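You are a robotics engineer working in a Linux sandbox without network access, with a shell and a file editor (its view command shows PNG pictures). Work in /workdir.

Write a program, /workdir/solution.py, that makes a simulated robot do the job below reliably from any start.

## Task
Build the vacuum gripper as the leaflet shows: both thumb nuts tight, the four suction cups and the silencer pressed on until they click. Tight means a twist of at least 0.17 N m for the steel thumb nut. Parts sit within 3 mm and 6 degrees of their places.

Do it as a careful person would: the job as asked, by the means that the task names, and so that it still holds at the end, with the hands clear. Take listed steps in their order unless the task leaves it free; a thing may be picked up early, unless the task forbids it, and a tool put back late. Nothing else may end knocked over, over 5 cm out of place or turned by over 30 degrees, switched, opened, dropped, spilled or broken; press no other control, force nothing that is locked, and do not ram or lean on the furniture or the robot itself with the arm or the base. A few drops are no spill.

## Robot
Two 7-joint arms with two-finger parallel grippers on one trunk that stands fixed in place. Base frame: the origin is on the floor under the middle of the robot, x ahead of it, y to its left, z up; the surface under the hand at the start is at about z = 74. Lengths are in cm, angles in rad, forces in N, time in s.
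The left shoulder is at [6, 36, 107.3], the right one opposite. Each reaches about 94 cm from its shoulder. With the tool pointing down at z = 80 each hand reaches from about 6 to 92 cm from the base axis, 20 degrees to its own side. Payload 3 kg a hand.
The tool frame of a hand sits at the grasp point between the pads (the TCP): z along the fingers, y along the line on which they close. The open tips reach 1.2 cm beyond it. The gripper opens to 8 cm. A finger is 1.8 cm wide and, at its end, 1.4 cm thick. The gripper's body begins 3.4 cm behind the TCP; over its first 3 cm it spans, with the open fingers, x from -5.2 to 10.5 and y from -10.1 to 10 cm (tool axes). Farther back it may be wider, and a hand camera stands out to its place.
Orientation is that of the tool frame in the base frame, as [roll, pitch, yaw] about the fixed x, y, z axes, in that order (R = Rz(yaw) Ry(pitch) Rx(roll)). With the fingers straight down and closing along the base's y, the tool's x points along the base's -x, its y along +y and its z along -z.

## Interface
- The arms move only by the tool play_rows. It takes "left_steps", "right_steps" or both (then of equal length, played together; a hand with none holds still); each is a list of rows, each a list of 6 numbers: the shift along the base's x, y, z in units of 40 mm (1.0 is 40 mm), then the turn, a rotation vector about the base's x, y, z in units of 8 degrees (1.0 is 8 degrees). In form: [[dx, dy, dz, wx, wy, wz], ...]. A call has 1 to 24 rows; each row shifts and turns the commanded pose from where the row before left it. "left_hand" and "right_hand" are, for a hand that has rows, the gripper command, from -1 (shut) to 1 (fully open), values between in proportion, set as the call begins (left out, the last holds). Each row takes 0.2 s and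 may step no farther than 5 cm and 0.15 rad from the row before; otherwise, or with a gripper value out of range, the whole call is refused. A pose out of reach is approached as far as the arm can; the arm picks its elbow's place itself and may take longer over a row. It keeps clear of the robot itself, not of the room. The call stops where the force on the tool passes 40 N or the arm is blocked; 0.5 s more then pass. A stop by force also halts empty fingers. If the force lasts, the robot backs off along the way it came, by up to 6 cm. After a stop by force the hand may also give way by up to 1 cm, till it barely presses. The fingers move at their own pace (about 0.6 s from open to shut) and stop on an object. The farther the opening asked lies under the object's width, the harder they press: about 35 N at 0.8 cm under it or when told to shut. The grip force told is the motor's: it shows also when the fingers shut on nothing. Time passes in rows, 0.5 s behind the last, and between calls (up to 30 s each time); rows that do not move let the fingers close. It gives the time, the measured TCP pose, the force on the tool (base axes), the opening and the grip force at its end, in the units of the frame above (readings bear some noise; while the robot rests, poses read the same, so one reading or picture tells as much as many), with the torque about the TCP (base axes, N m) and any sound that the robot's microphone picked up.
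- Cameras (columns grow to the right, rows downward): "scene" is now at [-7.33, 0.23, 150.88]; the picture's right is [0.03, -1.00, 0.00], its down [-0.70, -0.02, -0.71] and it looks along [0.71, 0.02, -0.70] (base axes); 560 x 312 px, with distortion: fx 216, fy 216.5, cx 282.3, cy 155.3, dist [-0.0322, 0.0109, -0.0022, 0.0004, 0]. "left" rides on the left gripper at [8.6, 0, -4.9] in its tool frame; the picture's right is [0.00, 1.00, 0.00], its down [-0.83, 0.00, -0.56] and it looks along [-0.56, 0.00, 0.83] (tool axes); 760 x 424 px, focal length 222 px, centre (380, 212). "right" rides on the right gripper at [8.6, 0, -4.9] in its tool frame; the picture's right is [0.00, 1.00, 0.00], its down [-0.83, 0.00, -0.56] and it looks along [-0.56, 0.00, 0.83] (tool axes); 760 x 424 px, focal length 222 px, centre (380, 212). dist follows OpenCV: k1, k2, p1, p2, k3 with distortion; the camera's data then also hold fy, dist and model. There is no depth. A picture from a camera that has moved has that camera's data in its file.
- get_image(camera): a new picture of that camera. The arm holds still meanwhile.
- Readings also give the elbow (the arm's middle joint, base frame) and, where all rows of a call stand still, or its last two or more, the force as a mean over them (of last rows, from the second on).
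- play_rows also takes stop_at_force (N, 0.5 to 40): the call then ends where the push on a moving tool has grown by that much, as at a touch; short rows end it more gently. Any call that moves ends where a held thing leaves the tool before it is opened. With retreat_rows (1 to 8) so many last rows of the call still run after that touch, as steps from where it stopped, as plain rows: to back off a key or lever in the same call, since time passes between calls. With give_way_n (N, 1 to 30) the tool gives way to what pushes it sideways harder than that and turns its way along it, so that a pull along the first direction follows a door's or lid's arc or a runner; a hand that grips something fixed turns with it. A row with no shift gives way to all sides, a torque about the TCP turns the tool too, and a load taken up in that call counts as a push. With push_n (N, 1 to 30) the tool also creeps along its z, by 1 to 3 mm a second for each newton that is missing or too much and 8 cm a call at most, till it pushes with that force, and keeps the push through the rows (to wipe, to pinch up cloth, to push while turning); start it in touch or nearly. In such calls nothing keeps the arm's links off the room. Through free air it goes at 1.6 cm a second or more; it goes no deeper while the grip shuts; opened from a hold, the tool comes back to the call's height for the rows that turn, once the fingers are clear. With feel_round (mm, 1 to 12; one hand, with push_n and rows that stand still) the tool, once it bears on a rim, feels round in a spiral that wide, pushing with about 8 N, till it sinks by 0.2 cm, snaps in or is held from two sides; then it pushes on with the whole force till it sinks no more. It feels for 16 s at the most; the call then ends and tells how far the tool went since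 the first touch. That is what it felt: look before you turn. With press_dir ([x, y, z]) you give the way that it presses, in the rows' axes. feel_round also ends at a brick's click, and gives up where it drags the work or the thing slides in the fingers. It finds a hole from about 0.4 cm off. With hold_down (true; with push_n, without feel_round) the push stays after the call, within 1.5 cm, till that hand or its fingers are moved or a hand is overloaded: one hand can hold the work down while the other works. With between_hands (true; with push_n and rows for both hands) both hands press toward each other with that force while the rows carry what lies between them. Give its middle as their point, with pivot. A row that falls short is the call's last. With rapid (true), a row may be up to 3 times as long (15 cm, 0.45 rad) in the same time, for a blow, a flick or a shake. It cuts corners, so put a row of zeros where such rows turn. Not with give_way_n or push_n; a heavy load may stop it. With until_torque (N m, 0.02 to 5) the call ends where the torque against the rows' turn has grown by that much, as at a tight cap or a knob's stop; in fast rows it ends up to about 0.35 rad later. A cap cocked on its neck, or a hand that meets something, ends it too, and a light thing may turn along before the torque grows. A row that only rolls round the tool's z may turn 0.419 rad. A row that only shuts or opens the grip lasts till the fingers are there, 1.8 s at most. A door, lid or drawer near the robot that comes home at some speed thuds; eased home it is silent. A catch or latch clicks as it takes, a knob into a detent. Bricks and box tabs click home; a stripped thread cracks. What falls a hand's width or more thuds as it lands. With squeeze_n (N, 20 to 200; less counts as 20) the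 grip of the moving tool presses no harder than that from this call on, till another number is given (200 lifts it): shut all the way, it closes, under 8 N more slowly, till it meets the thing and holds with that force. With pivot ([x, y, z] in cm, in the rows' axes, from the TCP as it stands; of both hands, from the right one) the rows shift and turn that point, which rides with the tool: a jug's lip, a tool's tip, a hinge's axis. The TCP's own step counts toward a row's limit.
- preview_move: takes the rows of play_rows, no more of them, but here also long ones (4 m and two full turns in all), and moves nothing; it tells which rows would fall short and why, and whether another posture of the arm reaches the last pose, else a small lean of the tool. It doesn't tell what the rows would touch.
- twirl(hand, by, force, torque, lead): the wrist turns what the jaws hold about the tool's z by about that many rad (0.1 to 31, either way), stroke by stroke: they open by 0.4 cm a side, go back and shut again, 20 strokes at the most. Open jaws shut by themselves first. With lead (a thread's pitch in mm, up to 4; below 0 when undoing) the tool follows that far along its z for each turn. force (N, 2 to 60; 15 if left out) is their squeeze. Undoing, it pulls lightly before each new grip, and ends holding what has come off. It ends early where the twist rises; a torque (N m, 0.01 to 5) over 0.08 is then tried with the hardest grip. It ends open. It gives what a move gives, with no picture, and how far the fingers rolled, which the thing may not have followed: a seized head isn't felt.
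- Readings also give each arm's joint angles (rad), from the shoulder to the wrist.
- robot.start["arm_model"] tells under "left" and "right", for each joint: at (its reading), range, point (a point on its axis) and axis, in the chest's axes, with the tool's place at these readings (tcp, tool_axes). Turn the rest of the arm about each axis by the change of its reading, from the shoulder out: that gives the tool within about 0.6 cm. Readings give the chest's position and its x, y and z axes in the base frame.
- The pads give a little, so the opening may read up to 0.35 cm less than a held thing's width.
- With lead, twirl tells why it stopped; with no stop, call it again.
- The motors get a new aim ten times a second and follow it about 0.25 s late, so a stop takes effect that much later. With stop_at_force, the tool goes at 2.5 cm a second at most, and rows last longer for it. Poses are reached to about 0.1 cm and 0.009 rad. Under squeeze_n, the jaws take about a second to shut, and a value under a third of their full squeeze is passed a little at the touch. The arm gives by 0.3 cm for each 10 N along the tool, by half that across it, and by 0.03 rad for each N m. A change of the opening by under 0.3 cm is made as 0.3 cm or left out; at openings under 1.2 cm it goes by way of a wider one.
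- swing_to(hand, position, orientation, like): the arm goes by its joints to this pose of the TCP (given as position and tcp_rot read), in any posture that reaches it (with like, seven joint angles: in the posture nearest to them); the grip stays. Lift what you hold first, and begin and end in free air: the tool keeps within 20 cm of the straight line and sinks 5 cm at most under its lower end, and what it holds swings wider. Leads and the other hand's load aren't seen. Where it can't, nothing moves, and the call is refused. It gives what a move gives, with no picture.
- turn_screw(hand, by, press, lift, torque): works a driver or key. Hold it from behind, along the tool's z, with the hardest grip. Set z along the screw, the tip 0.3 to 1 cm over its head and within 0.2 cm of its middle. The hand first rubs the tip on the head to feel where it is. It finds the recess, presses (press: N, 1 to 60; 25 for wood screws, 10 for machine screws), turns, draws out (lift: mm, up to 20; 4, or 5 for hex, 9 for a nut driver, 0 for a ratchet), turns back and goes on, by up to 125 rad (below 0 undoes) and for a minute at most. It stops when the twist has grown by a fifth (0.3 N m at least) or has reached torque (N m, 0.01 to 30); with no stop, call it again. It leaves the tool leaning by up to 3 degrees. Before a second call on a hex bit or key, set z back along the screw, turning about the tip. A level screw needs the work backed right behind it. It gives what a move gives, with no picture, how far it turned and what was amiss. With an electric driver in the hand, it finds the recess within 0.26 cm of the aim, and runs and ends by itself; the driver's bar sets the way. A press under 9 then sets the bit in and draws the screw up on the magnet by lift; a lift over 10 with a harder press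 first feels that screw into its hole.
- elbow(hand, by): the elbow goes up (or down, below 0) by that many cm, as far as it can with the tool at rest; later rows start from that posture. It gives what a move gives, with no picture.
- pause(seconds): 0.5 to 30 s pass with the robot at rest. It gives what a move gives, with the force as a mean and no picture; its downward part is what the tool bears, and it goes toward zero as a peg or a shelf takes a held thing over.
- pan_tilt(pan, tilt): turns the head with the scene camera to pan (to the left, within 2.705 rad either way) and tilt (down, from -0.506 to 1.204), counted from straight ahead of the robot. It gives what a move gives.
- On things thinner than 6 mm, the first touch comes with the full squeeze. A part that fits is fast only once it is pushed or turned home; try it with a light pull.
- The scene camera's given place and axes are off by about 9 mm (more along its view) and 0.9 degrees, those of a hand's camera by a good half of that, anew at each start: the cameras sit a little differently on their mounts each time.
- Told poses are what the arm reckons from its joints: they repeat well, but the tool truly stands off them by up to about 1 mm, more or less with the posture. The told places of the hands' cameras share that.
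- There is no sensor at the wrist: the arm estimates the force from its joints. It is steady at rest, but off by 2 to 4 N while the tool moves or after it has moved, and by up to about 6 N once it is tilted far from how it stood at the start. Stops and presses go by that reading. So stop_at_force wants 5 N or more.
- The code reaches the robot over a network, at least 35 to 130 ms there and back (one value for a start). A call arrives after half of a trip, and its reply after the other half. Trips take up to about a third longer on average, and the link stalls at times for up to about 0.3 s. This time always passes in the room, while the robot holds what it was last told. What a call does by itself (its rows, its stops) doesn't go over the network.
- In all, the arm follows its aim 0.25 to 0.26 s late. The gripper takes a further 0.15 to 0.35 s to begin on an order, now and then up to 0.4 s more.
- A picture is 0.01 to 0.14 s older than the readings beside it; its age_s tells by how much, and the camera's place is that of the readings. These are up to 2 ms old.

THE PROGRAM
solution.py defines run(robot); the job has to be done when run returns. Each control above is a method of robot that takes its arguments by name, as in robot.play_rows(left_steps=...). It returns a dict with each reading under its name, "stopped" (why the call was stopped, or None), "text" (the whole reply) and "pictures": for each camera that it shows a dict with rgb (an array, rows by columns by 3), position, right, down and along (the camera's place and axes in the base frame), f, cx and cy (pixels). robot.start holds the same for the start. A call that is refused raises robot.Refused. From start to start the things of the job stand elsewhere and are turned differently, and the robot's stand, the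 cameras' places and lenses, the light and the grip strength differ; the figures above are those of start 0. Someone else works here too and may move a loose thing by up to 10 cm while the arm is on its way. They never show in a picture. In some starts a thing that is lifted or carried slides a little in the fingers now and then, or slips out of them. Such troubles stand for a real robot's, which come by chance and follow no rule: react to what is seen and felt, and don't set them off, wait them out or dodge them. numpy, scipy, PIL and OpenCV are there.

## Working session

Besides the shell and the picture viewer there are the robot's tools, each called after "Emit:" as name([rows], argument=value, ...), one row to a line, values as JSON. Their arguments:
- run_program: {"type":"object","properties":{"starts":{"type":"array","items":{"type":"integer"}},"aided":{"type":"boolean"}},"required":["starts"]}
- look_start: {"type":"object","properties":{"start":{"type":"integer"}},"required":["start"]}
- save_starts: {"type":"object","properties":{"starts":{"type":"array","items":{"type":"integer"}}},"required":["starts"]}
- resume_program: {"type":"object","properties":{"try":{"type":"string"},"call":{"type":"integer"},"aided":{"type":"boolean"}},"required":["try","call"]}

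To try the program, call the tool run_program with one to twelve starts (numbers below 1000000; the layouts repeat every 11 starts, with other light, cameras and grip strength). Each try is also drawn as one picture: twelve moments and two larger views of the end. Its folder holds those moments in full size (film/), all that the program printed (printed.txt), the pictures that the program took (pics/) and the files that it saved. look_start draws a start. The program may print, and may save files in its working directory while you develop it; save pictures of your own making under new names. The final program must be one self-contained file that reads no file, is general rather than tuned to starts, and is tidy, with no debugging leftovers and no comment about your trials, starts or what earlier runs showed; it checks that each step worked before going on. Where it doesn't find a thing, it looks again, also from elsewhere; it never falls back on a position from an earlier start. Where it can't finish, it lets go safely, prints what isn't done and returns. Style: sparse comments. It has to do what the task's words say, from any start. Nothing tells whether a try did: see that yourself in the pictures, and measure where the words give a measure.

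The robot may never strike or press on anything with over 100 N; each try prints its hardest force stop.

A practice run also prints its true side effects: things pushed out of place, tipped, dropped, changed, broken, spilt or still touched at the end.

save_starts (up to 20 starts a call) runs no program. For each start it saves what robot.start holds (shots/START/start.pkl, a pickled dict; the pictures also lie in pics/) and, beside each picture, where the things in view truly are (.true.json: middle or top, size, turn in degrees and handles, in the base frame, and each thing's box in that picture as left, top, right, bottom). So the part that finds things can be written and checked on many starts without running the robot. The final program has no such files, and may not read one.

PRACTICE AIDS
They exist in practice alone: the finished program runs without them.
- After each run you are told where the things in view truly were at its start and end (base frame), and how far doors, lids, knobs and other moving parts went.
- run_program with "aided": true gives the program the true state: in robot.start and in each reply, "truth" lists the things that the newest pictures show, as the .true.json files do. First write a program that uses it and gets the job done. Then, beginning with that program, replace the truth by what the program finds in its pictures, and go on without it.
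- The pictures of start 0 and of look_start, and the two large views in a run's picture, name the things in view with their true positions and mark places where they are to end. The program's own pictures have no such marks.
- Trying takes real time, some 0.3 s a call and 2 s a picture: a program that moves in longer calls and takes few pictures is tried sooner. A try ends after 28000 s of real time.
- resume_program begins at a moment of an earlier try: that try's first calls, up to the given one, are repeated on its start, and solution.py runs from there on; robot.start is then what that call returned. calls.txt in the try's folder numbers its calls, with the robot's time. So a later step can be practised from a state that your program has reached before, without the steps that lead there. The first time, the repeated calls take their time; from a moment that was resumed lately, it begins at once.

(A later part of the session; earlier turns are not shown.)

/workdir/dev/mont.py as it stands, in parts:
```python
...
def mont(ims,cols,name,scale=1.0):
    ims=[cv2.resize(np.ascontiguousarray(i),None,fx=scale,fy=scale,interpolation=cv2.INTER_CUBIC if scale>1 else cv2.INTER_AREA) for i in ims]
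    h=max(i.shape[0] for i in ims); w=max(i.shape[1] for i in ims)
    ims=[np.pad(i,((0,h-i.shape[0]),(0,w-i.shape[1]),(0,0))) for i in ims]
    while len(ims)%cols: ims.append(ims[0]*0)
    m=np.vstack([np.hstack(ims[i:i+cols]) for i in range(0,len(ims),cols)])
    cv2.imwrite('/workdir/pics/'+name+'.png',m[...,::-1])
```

```bash
cd /workdir; cat dev/fit0.py; cat dev/mont.py; cat dev/exp.py; cat solution.py | tail -50
```

```text
from mont import *
from base import *
from scipy.optimize import least_squares
np.set_printoptions(precision=3,suppress=True,linewidth=200)
L=[l for l in pickle.load(open('../runs/003_start0/log.pkl','rb'))[:20]]
A=np.linspace(0,2*np.pi,32,endpoint=False)
def ring(r,z,x=0,y=0): return np.c_[x+r*np.cos(A),y+r*np.sin(A),A*0+z]
def lathe(*p): return np.vstack([ring(r,z) for r,z in p])
def box(x0,x1,w,z0,z1): return np.array([[x,y,z] for x in(x0,x1) for y in(-w,w) for z in(z0,z1)])
def rect(x0,x1,w,z): return np.array([[x0,-w,z],[x1,-w,z],[x1,w,z],[x0,w,z]])
S0=dict(
 man=dict(L=6.2,W=4.5,H=1.8,T=9.8,TW=1.6,sx=4.6,sy=2.9,sr=0.87,px=8.2,pr=0.37,fz=1.1,fr=0.16,str=0.3,sth=4.4),
 stem=dict(r0=0.8,h0=0.6,r1=0.6,h1=3.45,r2=0.38,h2=4.0,r3=0.28,h3=4.3),
 cup=dict(r0=0.7,h0=0.95,r1=1.0,h1=1.3,r2=0.65,h2=1.6,r3=1.2,h3=2.2),
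 nut=dict(r=1.25,h=1.4,rh=0.33),
 bar=dict(L=5.9,W=1.1,H=1.0,sx=4.6,r=0.68,rc=0.37),
 sil=dict(r0=0.28,h0=1.1,r1=0.75,h1=3.1,r2=0.62,h2=3.3),
 sblk=dict(W=1.8,H=1.8,r=0.35),
 tblk=dict(L=4.,W=4.,H=1.4,s=2.0,r=0.9),
 cblk=dict(L=5.5,W=6,H=0.8))
def shape(k,s):
    class N: pass
    n=N(); n.__dict__.update(s)
    if k=='man': return [],[np.array([[-n.L,-n.W],[n.L,-n.W],[n.L,-n.TW],[n.T,-n.TW],[n.T,n.TW],[n.L,n.TW],[n.L,n.W],[-n.L,n.W]])@np.eye(2,3)+[0,0,n.H],ring(n.pr,n.H,n.px)]+[ring(n.sr,n.H,a*n.sx,b*n.sy) for a in(-1,1) for b in(-1,1)]+[ring(n.fr,n.fz,a*n.sx,b*n.sy) for a in(-1,1) for b in(-1,1)]+[ring(n.str,n.sth,0,b*n.sy) for b in(-1,1)]
    if k=='stem': return [lathe((n.r0,0),(n.r0,n.h0)),lathe((n.r1,n.h0),(n.r1,n.h1)),lathe((n.r2,n.h1),(n.r2,n.h2),(n.r3,n.h3))],[]
    if k=='cup': return [lathe((n.r0,0),(n.r0,n.h0)),lathe((n.r0,n.h0),(n.r1,n.h1),(n.r2,n.h2)),lathe((n.r2,n.h2),(n.r3,n.h3))],[]
    if k=='nut': return [],[ring(n.r,n.h),ring(n.rh,n.h)]
    if k=='bar': return [box(-n.L,n.L,n.W,0,n.H)],[ring(n.rc,n.H),ring(n.r,n.H,n.sx),ring(n.r,n.H,-n.sx)]
    if k=='sil': return [v[:,[2,0,1]]*[-1,1,1]+[1.65,0,0.75] for v in (lathe((n.r0,0),(n.r0,n.h0)),lathe((n.r1,n.h0),(n.r1,n.h1),(n.r2,n.h2)))],[]
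    if k=='sblk': return [],[rect(-n.W,n.W,n.W,n.H),ring(n.r,n.H)]
    if k=='tblk': return [],[rect(-n.L,n.L,n.W,n.H)]+[ring(n.r,n.H,a*n.s,b*n.s) for a in(-1,1) for b in(-1,1)]
    if k=='cblk': return [],[rect(-n.L,n.L,n.W,n.H)]
CH=dict(stem=[-1,1,0],cup=[-1,1,0],sil=[-.3,1,-.7],bar=[0,1,0])
T=[('man',73.73,8.3,-94),('stem',58.1,8.5,0),('stem',86.1,2.6,0),('stem',77.2,34.5,0),('bar',63.1,35.3,16),('bar',82.7,12.1,-105),('cup',71.3,20.4,0),('cup',64.5,12.2,0),('nut',68.9,-14.6,0),('nut',60.9,-3.8,0),('sil',61.7,20.8,-5),('sblk',67,-7,-90),('tblk',82,26,-90),('cblk',80.5,-14,-90)]
P={'m':np.load('m0.npy'),'z':np.array([74.])}
for i,t in enumerate(T): P[i]=np.array([t[1],t[2],np.radians(t[3])])
for k in S0: P[k]=np.array(list(S0[k].values()),float)
for v in range(len(L)): P['v',v]=np.zeros(6)
def cam(v,P):
    c=L[v]['pic']; R=np.column_stack([c['right'],c['down'],c['along']]); m=P['m']+P['v',v]
    return R@Rot.from_rotvec(m[3:6]).as_matrix(), c['position']+R@m[:3]
def verts(i,P):
    k=T[i][0]; a,b=shape(k,dict(zip(S0[k],P[k]))); R=rz(P[i][2]); t=[P[i][0],P[i][1],P['z'][0]]
    return [x@R.T+t for x in a],[x@R.T+t for x in b]
def proj(X,v,P):
    R,p=cam(v,P); c=(X-p)@R
    return c[:,:2]/np.maximum(c[:,2:],1)*221.7+[379.5,211.5]
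def samples(i,v,P):
    pieces,loops=verts(i,P); allv=np.vstack(pieces+loops); uv=proj(allv,v,P); o=0; out=[]; hulls=[]
    for k,x in enumerate(pieces+loops):
        idx=np.arange(o,o+len(x)); o+=len(x)
        if k<len(pieces): idx=idx[cv2.convexHull(uv[idx].astype('f4'),returnPoints=False)[:,0]]; hulls.append(uv[idx].astype('f4'))
        for a,b in zip(idx,np.roll(idx,-1)):
            d=uv[b]-uv[a]; l=np.hypot(*d); n=max(1,min(int(l/4),20))
            for f in (np.arange(n)+.5)/n: out.append((a,b,f,d[1]/l,-d[0]/l,k if k<len(pieces) else -1))
    s=np.array(out); a,b=s[:,0].astype(int),s[:,1].astype(int)
    q=proj(allv[a]+(allv[b]-allv[a])*s[:,2:3],v,P)
    ok=(q[:,0]>8)&(q[:,0]<752)&(q[:,1]>8)&(q[:,1]<416)&~((q[:,1]>282)&(abs(q[:,0]-380)>75)&(abs(q[:,0]-380)<130+(q[:,1]-282)*1.1))
    for j in np.where(ok&(s[:,5]>=0))[0]:
        for k,h in enumerate(hulls):
            if k!=s[j,5] and cv2.pointPolygonTest(h,tuple(q[j]),True)>-1: ok[j]=False
    return s[ok],q[ok]
IM=[cv2.GaussianBlur(l['pic']['rgb'].astype('f4'),(0,0),0.5) for l in L]
def edges(i,v,s,q,rng):
    t=np.arange(-rng-1,rng+1.01,0.25); g=q[:,None]+t[None,:,None]*s[:,None,3:5]
    pr=cv2.remap(IM[v],g[...,0].astype('f4'),g[...,1].astype('f4'),cv2.INTER_CUBIC)
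    d=pr[:,6:]-pr[:,:-6]; t=t[3:-3]
    m=np.linalg.norm(d,axis=2)
    if T[i][0] in CH: m=np.where(s[:,5:6]>=0,np.maximum(d@np.array(CH[T[i][0]],'f4'),0),m)
    j=(m*np.exp(-0.5*(t/rng)**2)).argmax(1); r=np.arange(len(j))
    for _ in range(3):
        j=np.clip(j,1,len(t)-2); j=j+(m[r,j+1]>m[r,j])*1-(m[r,j-1]>m[r,j])*1
    ok=(j>0)&(j<len(t)-1); j=np.clip(j,1,len(t)-2)
    a,b,c=m[r,j-1],m[r,j],m[r,j+1]
    off=t[j]+0.25*np.clip(0.5*(a-c)/np.minimum(a-2*b+c,-1e-3),-1,1)
    return q+off[:,None]*s[:,3:5],ok*np.clip((b-4)/15,0,1)
def step(free,rng,sc):
    obs=[]
    for i in range(len(T)):
        for v in range(len(L)):
            c=np.array([[*P[i][:2],75]]); R,p=cam(v,P); cc=((c-p)@R)[0]
            if cc[2]<5 or np.linalg.norm(cc)>28 or abs(cc[0]/cc[2])>1.8 or abs(cc[1]/cc[2])>1.1: continue
            s,q=samples(i,v,P)
            if len(s)<10: continue
            e,w=edges(i,v,s,q,rng); obs.append((i,v,s,e,w))
    off={};n=0
    for k in free: off[k]=n; n+=len(P[k])
    H=np.zeros((n,n)); g=np.zeros(n); rs=[]
    def res(i,v,s,e):
        allv=np.vstack(sum(verts(i,P),[])); a,b=s[:,0].astype(int),s[:,1].astype(int)
        return ((proj(allv[a]+(allv[b]-allv[a])*s[:,2:3],v,P)-e)*s[:,3:5]).sum(1)
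    for i,v,s,e,w in obs:
        r=res(i,v,s,e); rs.append(r[w>.5]); w=w/(1+(r/sc)**2)**2/0.5**2/3; J=[];ix=[]
        for k in ['m','z',i,T[i][0],('v',v)]:
            if k in off:
                for j in range(len(P[k])):
                    P[k][j]+=1e-4; J.append((res(i,v,s,e)-r)/1e-4); P[k][j]-=1e-4; ix.append(off[k]+j)
        J=np.array(J); H[np.ix_(ix,ix)]+=(J*w)@J.T; g[ix]+=(J*w)@r
    for k in free:
        sl=slice(off[k],off[k]+len(P[k]))
        if isinstance(k,tuple): pw=1/np.array([.05]*3+[.001]*3)**2; H[sl,sl]+=np.diag(pw); g[sl]+=pw*P[k]
        else: H[sl,sl]+=np.eye(len(P[k]))*30
    d=np.linalg.solve(H,-g)
    for k in free: P[k]+=d[off[k]:off[k]+len(P[k])]
    print(rng,np.median(abs(np.concatenate(rs))),P['m'],P['z'])
    return obs
base=['m','z']+list(range(len(T)))
for rng in (5,4,3): step(base,rng,rng/2)
for rng in (4,3,3,2,2): step(base+list(S0),rng,rng/3)
for rng in (2,2,2,2,2): obs=step(base+list(S0)+[('v',v) for v in range(len(L))],rng,rng/3)
for k in S0: print(k,{a:round(float(b),3) for a,b in zip(S0[k],P[k])})
for i in range(len(T)): print(T[i],P[i][:2],np.degrees(P[i][2]).round(1))
for v in range(len(L)): print(v,P['v',v]*[1,1,1,1000,1000,1000])
pickle.dump(P,open('P0.pkl','wb'))
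ims=[]
for i,v in [(0,1),(1,10),(6,14),(10,13),(9,18),(4,16)]:
    s,q=samples(i,v,P); lo=(q.min(0)-6).astype(int); hi=(q.max(0)+6).astype(int); k=520/max(hi-lo)
    im=cv2.resize((255*(L[v]['pic']['rgb'][lo[1]:hi[1],lo[0]:hi[0]]/255)**.7).astype('u1'),None,fx=k,fy=k,interpolation=cv2.INTER_CUBIC)
    for p in q: cv2.circle(im,tuple(((p-lo+.5)*k).astype(int)),1,(255,0,255),-1)
    ims.append(im[::-1,::-1])
mont(ims,3,'m1')
import cv2,numpy as np,pickle
def mont(ims,cols,name,scale=1.0):
    ims=[cv2.resize(np.ascontiguousarray(i),None,fx=scale,fy=scale,interpolation=cv2.INTER_CUBIC if scale>1 else cv2.INTER_AREA) for i in ims]
    h=max(i.shape[0] for i in ims); w=max(i.shape[1] for i in ims)
    ims=[np.pad(i,((0,h-i.shape[0]),(0,w-i.shape[1]),(0,0))) for i in ims]
    while len(ims)%cols: ims.append(ims[0]*0)
    m=np.vstack([np.hstack(ims[i:i+cols]) for i in range(0,len(ims),cols)])
    cv2.imwrite('/workdir/pics/'+name+'.png',m[...,::-1])
def brief(o,side,tag=''):
    extra=[l for l in o['text'].split('\n') if not l.startswith(('left_','right_','chest','head','clock','left joints','right joints'))]
    print(tag,o['clock'],o[side+'_position'],o[side+'_tcp_rot'],'F',o[side+'_ft_force'],'T',o[side+'_ft_torque'],'op',o[side+'_opening'],o[side+'_grip_force'],o['stopped'],extra)
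def W(w): return w/4-1
class X(Arm):
    def to(s,p,R=None,grip=None,tag=None,fine=True,**kw):
        R=s.R if R is None else R
        o=s.go(p,R,grip,**kw)
        if fine and not o['stopped'] and np.linalg.norm(s.p-p)>0.04 and not kw: o=s.go(p,R)
        if tag: brief(o,s.side,tag)
        return o
    def rows(s,rows,tag='',grip=None,**kw):
        a={s.side+'_steps':[[r[0]/4,r[1]/4,r[2]/4]+[np.degrees(x)/8 for x in (list(r[3:]) or [0,0,0])] for r in rows]}
        if grip is not None: a[s.side+'_hand']=grip
        o=s.r.play_rows(**a,**kw); s.sync(o); brief(o,s.side,tag); return o
    def grip(s,w,tag='grip',**kw): return s.rows([[0,0,0]]*2,tag,W(w),**kw)
MAN=np.array([73.731,8.193,74]); MR=rz(np.radians(-93.9))
def man(x,y,z): return MAN+MR@[x,y,z]
def brief(o,side,tag=''):
    extra=[l.split('; the commanded')[0] for l in o['text'].split('\n') if not l.startswith(('left_','right_','chest','head','clock','left joints','right joints'))]
    print(tag,o['clock'],o[side+'_position'],np.round(Rot.from_matrix(rpy(o[side+'_tcp_rot'])@DOWN.T).as_rotvec(),3),'F',o[side+'_ft_force'],'T',o[side+'_ft_torque'],'op',o[side+'_opening'],o[side+'_grip_force'],extra)
def tr(o,name): return [(t['centre'],t['yaw'],t['tilt']) for t in o.get('truth',[]) if name in t['name']]
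        self.arms = [Arm(self, side) for side in SIDES]
        self.sounds = ""

    def other(self, arm):
        return self.arms[arm is self.arms[0]]

    def note(self, reading):
        self.reading = reading
        self.sounds += " ".join(line for line in reading["text"].split("\n") if line.startswith("heard"))

    def play(self, routes, widths=None, **options):
        """Runs the arms through their poses; returns why it stopped, if it did."""
        n = max(len(r) for r in routes.values())
        for first in range(0, n, 24):
            call, goals, longest = {}, {}, 0.0
            for arm, route in routes.items():
                poses = [arm.aim] + [route[min(k, len(route) - 1)] for k in range(first, min(first + 24, n))]
                rows = np.array([np.r_[(B[:3, 3] - A[:3, 3]) / 4, np.degrees(rotvec(B[:3, :3] @ A[:3, :3].T)) / 8]
                                 for A, B in zip(poses, poses[1:])])
                longest = max(longest, np.radians(8) * np.linalg.norm(rows[:, 3:], axis=1).max())
                call[f"{arm.side}_steps"], goals[arm] = rows.round(5).tolist(), poses[-1]
                width = (widths or {}).get(arm)
                if first == 0 and width is not None and width != arm.width:
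                    call[f"{arm.side}_hand"], arm.width = float(np.clip(width / 4 - 1, -1, 1)), width
            if longest > 0.148:
                call["rapid"] = True
            self.note(self.robot.play_rows(**call, **options))
            stopped = self.reading["stopped"]
            for arm, goal in goals.items():
                now = arm.pose
                astray = np.linalg.norm(now[:3, 3] - goal[:3, 3]) > 0.25 or \
                    np.linalg.norm(rotvec(now[:3, :3] @ goal[:3, :3].T)) > 0.03
                pressing = abs(arm.read("ft_force")[2]) > 6 and not stopped
                arm.aim = now if stopped or (astray and not pressing) else goal
            if stopped:
                return stopped
        return None
import pickle,time
SURVEY=[((62,17,96),0,0),((66,19,93),0,0.4),((69,24,93),1.5,0),((70,20,92),0,-0.3),((76,19,93),-1.5,0),((76,18,93),-3.0,-0.15)]
def run(robot):
    bot=Bot(robot); log=[]; print(time.time()%10000)
    for p,yaw,pitch in SURVEY:
        goals={a:tool([p[0],p[1]*a.out,p[2]],yaw*a.out,pitch) for a in bot.arms}
        s=bot.play({a:a.route(goals[a]) for a in bot.arms})
        for a in bot.arms:
            pic=robot.get_image(camera=a.side)['pictures'][a.side]
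            log.append(dict(side=a.side,pic=pic,pose=a.pose,goal=goals[a],opening=a.read('opening')))
            if s or np.linalg.norm(a.pose-goals[a])>0.2: print(p,s,a.pose[:3,3])
    pickle.dump(dict(log=log,start={k:v for k,v in robot.start.items() if k!='pictures'},truth=bot.reading.get('truth')),open('log.pkl','wb'))
    print(time.time()%10000)
```

```bash
cd /workdir/dev; cat > v1.py <<'E'
from mont import *
import sys
n=int(sys.argv[1])
D=pickle.load(open(f'../runs/012_start{n}/log.pkl','rb'))
mont([l['pic']['rgb'] for l in D['log']],3,'sv',0.8)
print(D['log'][0]['pic'].keys())
print(D['truth'])
import json,glob
for f in glob.glob(f'../shots/{n}/pics/*scene*.true.json'):
    for t in json.load(open(f)): print(t)
E
python3 v1.py 0; ls ../runs/012_start0 ../shots/0 ../shots/0/pics
```

```text
dict_keys(['position', 'right', 'down', 'along', 'f', 'cx', 'cy', 'age_s', 'rgb'])
[{'name': 'gripper manifold', 'centre': [73.6, 6.5, 76.2], 'size': [16.0, 9.0, 4.4], 'yaw': -94.0, 'tilt': 0, 'foot_top_z': [74.0, 78.4]}, {'name': 'brass cup stem', 'centre': [58.1, 8.5, 76.1], 'size': [1.6, 1.6, 4.3], 'yaw': 74.0, 'tilt': 0, 'foot_top_z': [74.0, 78.3]}, {'name': 'brass cup stem', 'centre': [86.1, 2.6, 76.1], 'size': [1.6, 1.6, 4.3], 'yaw': 50.0, 'tilt': 0, 'foot_top_z': [74.0, 78.3]}, {'name': 'brass cup stem', 'centre': [77.2, 34.5, 76.1], 'size': [1.6, 1.6, 4.3], 'yaw': -14.0, 'tilt': 0, 'foot_top_z': [74.0, 78.3]}, {'name': 'brass cup stem', 'centre': [92.0, -12.2, 76.1], 'size': [1.6, 1.6, 4.3], 'yaw': -96.0, 'tilt': 0, 'foot_top_z': [74.0, 78.3]}, {'name': 'clamp bar', 'centre': [63.1, 35.3, 74.5], 'size': [11.8, 2.2, 1.0], 'yaw': 16.0, 'tilt': 0, 'foot_top_z': [74.0, 75.0]}, {'name': 'clamp bar', 'centre': [82.7, 12.1, 74.5], 'size': [11.8, 2.2, 1.0], 'yaw': -105.0,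 'tilt': 0, 'foot_top_z': [74.0, 75.0]}, {'name': 'suction cup', 'centre': [71.3, 20.4, 75.1], 'size': [2.4, 2.3, 2.2], 'yaw': -26.0, 'tilt': 0, 'foot_top_z': [74.0, 76.2]}, {'name': 'suction cup', 'centre': [64.5, 12.2, 75.1], 'size': [2.4, 2.3, 2.2], 'yaw': 116.0, 'tilt': 0, 'foot_top_z': [74.0, 76.2]}, {'name': 'suction cup', 'centre': [70.6, -29.8, 75.1], 'size': [2.4, 2.3, 2.2], 'yaw': 26.0, 'tilt': 0, 'foot_top_z': [74.0, 76.2]}, {'name': 'suction cup', 'centre': [62.4, -21.5, 75.1], 'size': [2.4, 2.3, 2.2], 'yaw': 21.0, 'tilt': 0, 'foot_top_z': [74.0, 76.2]}, {'name': 'steel thumb nut', 'centre': [68.9, -14.6, 74.7], 'size': [2.5, 2.5, 1.4], 'yaw': 30.0, 'tilt': 0, 'foot_top_z': [74.0, 75.4]}, {'name': 'steel thumb nut', 'centre': [60.9, -3.8, 74.7], 'size': [2.5, 2.5, 1.4], 'yaw': -53.0, 'tilt': 0, 'foot_top_z': [74.0, 75.4]}, {'name': 'silencer cartridge', 'centre': [61.7, 20.8, 74.7], 'size': [1.5, 1.5, 3.3], 'yaw': -95.0, 'tilt': 90, 'foot_top_z': [74.0, 75.5]}, {'name': 'cup board', 'centre': [80.5, -14.0, 74.7], 'size': [11.0, 12.0, 1.4], 'yaw': -90.0, 'tilt': 0, 'foot_top_z': [74.0, 75.4]}, {'name': 'stem block', 'centre': [82.0, 26.0, 74.7], 'size': [8.4, 8.4, 1.4], 'yaw': -90.0, 'tilt': 0, 'foot_top_z': [74.0, 75.4]}]
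time_s
things
../runs/012_start0:
calls.txt
film
film.png
log.pkl
pics
printed.txt
solution.py

../shots/0:
pics
start.pkl

../shots/0/pics:
000_left.json
000_left.png
000_left.true.json
000_right.json
000_right.png
000_right.true.json
000_scene.json
000_scene.png
000_scene.true.json
```

View /workdir/pics/sv.png

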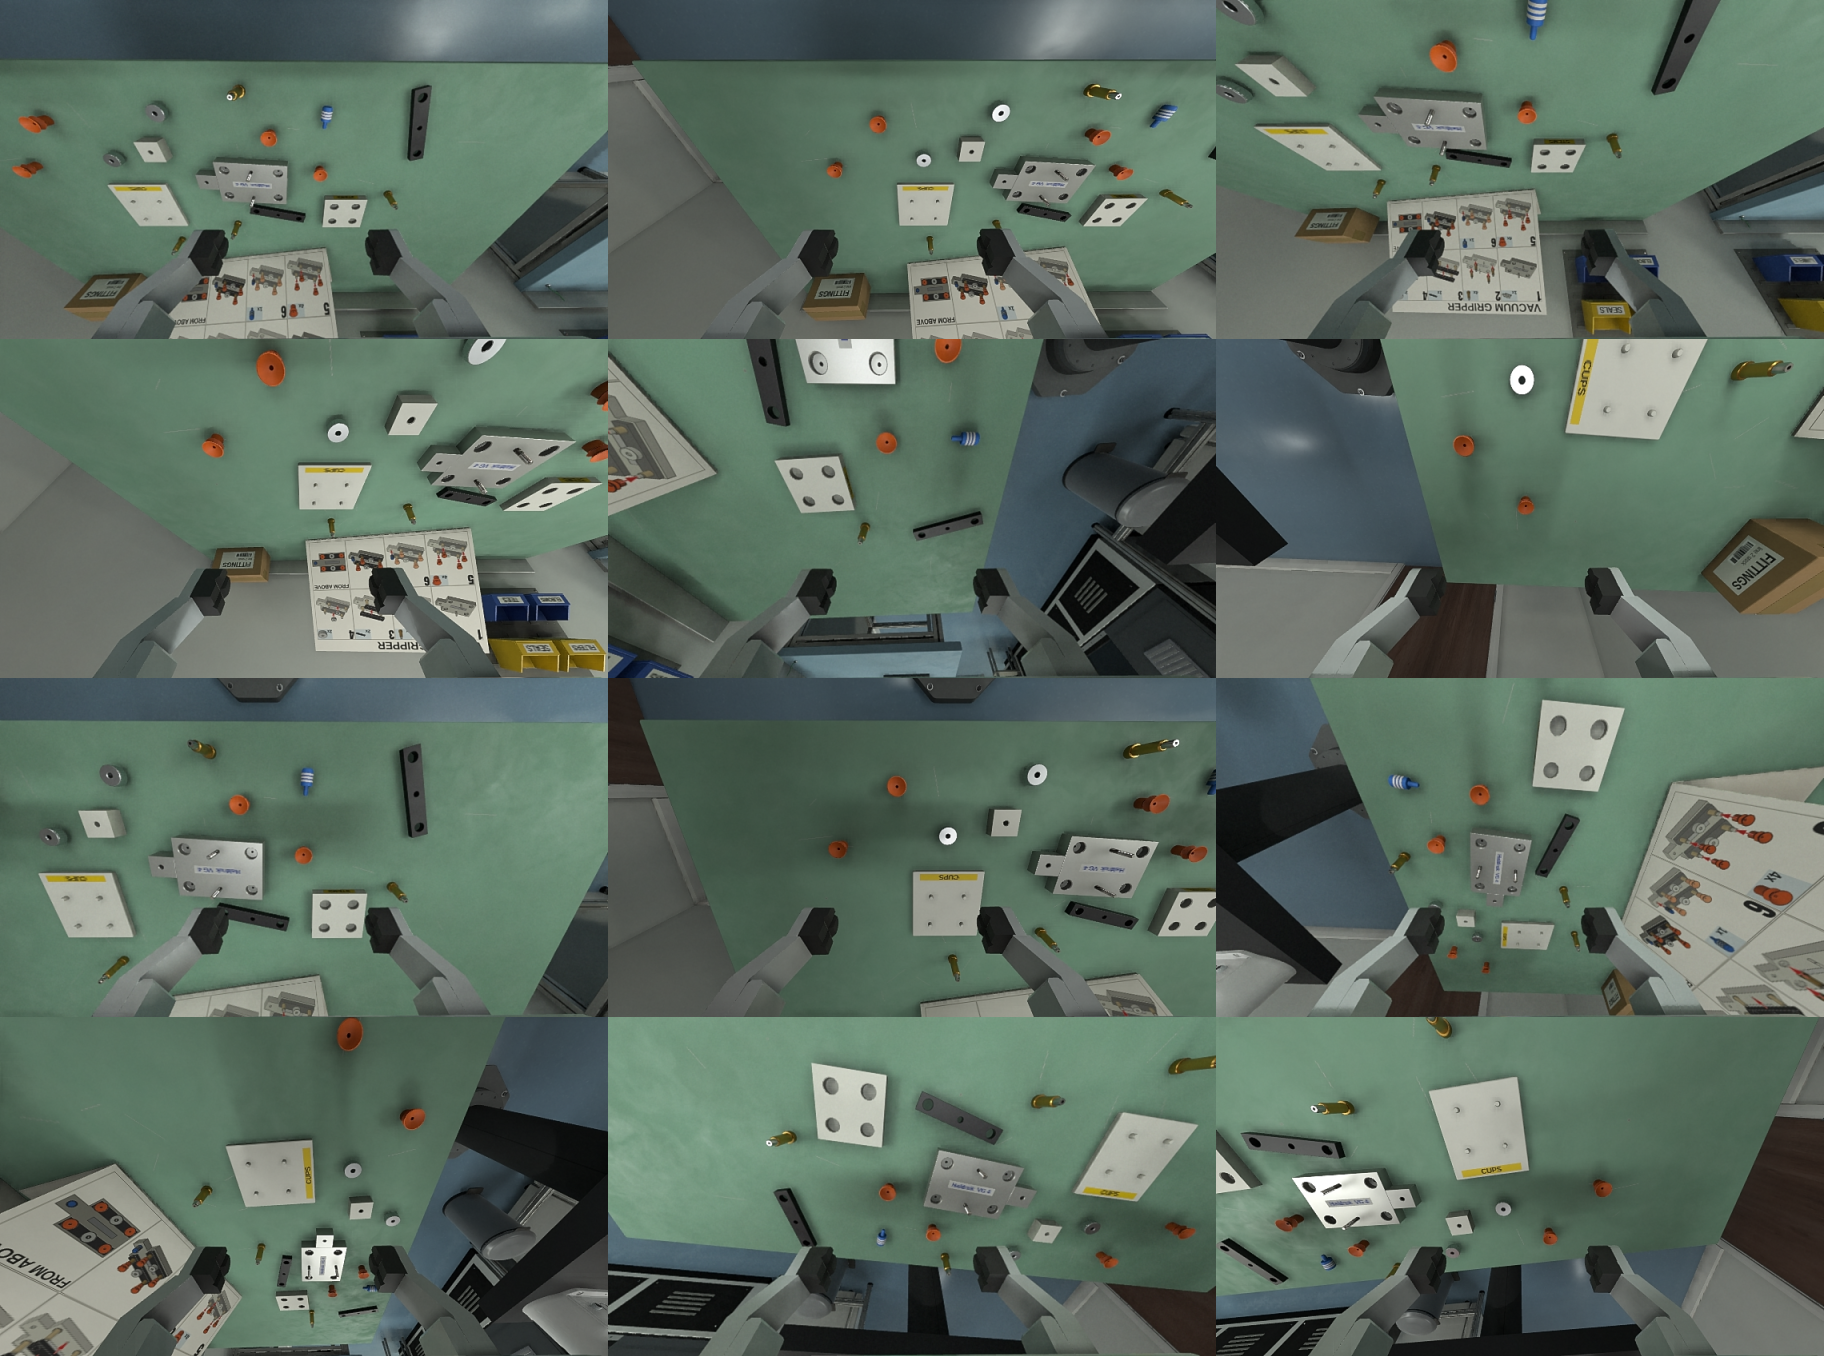

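```bash
cd /workdir/dev; cat > v2.py <<'E'
from mont import *
ims=[]
for n in range(1,11):
    D=pickle.load(open(f'../runs/012_start{n}/log.pkl','rb'))
    ims+=[D['log'][0]['pic']['rgb'][::-1,::-1],D['log'][1]['pic']['rgb'][::-1,::-1]] if n%1==0 else []
mont(ims,4,'sv',0.62)
E
python3 v2.py; python3 - <<'E'
import json,glob
for n in range(11):
    seen={}
    for f in glob.glob(f'/workdir/shots/{n}/pics/*.true.json'):
        for t in json.load(open(f))['things']: seen[(t['name'],tuple(t['centre']))]=t
    print(n,[(k[0][:14],k[1][:2]) for k in seen if not any(s in k[0] for s in ('stem','cup','nut','bar','sil','manif'))])
E
```

```text
0 []
1 []
2 []
3 []
4 []
5 []
6 []
7 []
8 []
9 []
10 []
```

View /workdir/pics/sv.png

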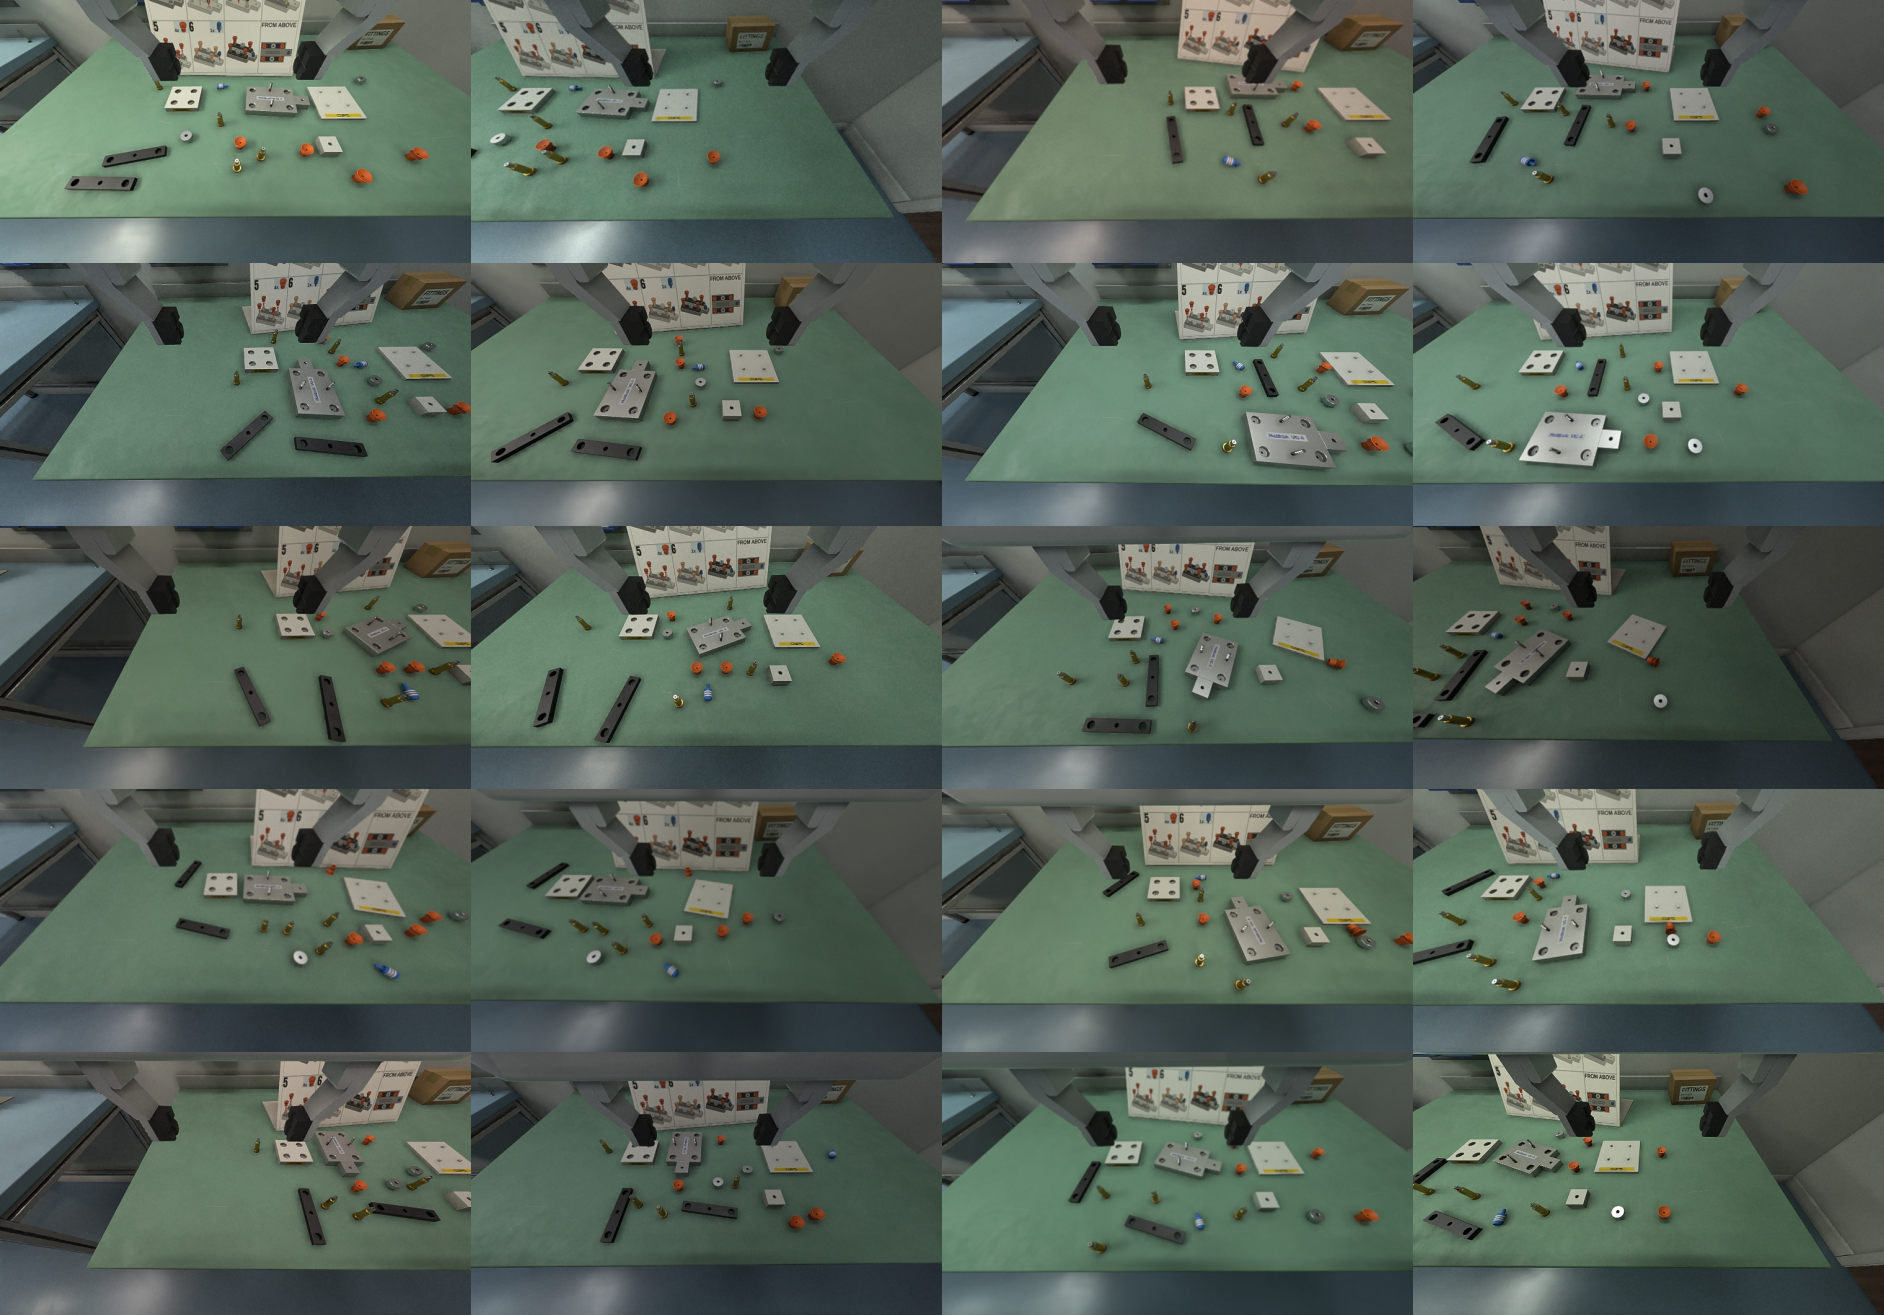

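```bash
cd /workdir/dev; cat > truth.py <<'E'
import json,glob,pickle,numpy as np
def truth(n):
    seen={}
    D=pickle.load(open(f'/workdir/runs/012_start{n}/log.pkl','rb'))
    for f in glob.glob(f'/workdir/shots/{n}/pics/*.true.json'):
        for t in json.load(open(f))['things']: seen[(t['name'],tuple(t['centre']))]=t
    return D,list(seen.values())
E
cat > c1.py <<'E'
from mont import *
from truth import *
np.set_printoptions(precision=2,suppress=True,linewidth=200)
can=np.zeros((3,600,600,3),'u1')
for n in range(11):
    D,T=truth(n); out=[]
    for k,l in enumerate(D['log']):
        c=l['pic']; im=c['rgb'].astype('f4'); R=np.column_stack([c['right'],c['down'],c['along']])
        g=np.array([[x,y,74] for x in range(58,92) for y in range(-40,40)],float); q=(g-c['position'])@R; q=q[q[:,2]>3]; q=(q[:,:2]/q[:,2:]*221.7+[380,212]).astype(int)
        q=q[(q[:,0]>0)&(q[:,0]<760)&(q[:,1]>0)&(q[:,1]<280)]
        px=im[q[:,1],q[:,0]]; t=np.median(px,0); lu=np.log(px+4); ch=lu[:,[0,2]]-lu[:,1:2]; m=np.median(ch,0)
        if k in(0,1,10,11): out.append(f"{t.astype(int)} {m}")
        if k in (0,1,6,7,10,11):
            g=np.array([[x,y,74] for x in np.arange(56,94,.2) for y in np.arange(-40,40,.2)],float); q=(g-c['position'])@R; q=q[q[:,2]>3]; q=(q[:,:2]/q[:,2:]*221.7+[380,212]).astype(int)
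            q=q[(q[:,0]>0)&(q[:,0]<760)&(q[:,1]>0)&(q[:,1]<280)]
            px=cv2.GaussianBlur(im,(0,0),.8)[q[:,1],q[:,0]]; lu=np.log(px+6); ch=lu[:,[0,2]]-lu[:,1:2]; m=np.median(ch,0); ch-=m; L=lu[:,1]-np.median(lu[:,1])
            col=np.clip(px*1.5+20,0,255)
            def put(i,a,b): can[i][np.clip(300-b*200,0,599).astype(int),np.clip(200+a*200,0,599).astype(int)]=col
            put(0,ch[:,0],ch[:,1]); put(1,ch[:,0],L*.7); put(2,ch[:,1]+.5,L*.7)
    print(n,*out)
for c in can:
    for k in range(0,600,100): c[k,::4]=128; c[::4,k]=128
mont(list(can),3,'c1')
E
python3 c1.py
```

```text
0 [ 97 126 106] [-0.25 -0.17] [ 98 125 105] [-0.24 -0.17] [ 98 123 105] [-0.25 -0.17] [ 93 118  99] [-0.24 -0.17]
1 [109 139 112] [-0.24 -0.2 ] [ 91 119 101] [-0.27 -0.16] [ 90 114  93] [-0.24 -0.2 ] [ 86 113  96] [-0.27 -0.15]
2 [105 122  99] [-0.15 -0.21] [ 86 110  94] [-0.24 -0.15] [ 97 112  91] [-0.14 -0.2 ] [ 92 116 100] [-0.22 -0.14]
3 [ 90 115  99] [-0.25 -0.15] [ 92 114  95] [-0.22 -0.17] [ 82 104  90] [-0.25 -0.15] [ 87 106  89] [-0.21 -0.17]
4 [107 139 117] [-0.26 -0.16] [105 137 116] [-0.26 -0.16] [100 129 110] [-0.26 -0.16] [105 133 114] [-0.25 -0.16]
5 [ 92 112  90] [-0.2  -0.21] [103 131 109] [-0.24 -0.18] [ 97 118  95] [-0.19 -0.21] [ 97 122 101] [-0.23 -0.18]
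6 [ 81 105  88] [-0.25 -0.17] [63 79 65] [-0.22 -0.18] [ 88 110  93] [-0.24 -0.17] [62 78 64] [-0.22 -0.18]
7 [ 90 110  92] [-0.2  -0.18] [77 97 80] [-0.23 -0.18] [ 89 109  90] [-0.2  -0.17] [77 97 80] [-0.22 -0.18]
8 [ 99 124  99] [-0.22 -0.22] [101 130 106] [-0.25 -0.2 ] [104 127 103] [-0.22 -0.21] [ 89 112  92] [-0.24 -0.19]
9 [100 118  99] [-0.17 -0.18] [78 98 85] [-0.23 -0.14] [ 87 103  85] [-0.17 -0.18] [77 96 84] [-0.21 -0.13]
10 [ 85 114  93] [-0.29 -0.2 ] [ 92 120  95] [-0.26 -0.22] [ 87 115  94] [-0.29 -0.2 ] [ 78 101  80] [-0.25 -0.22]
```

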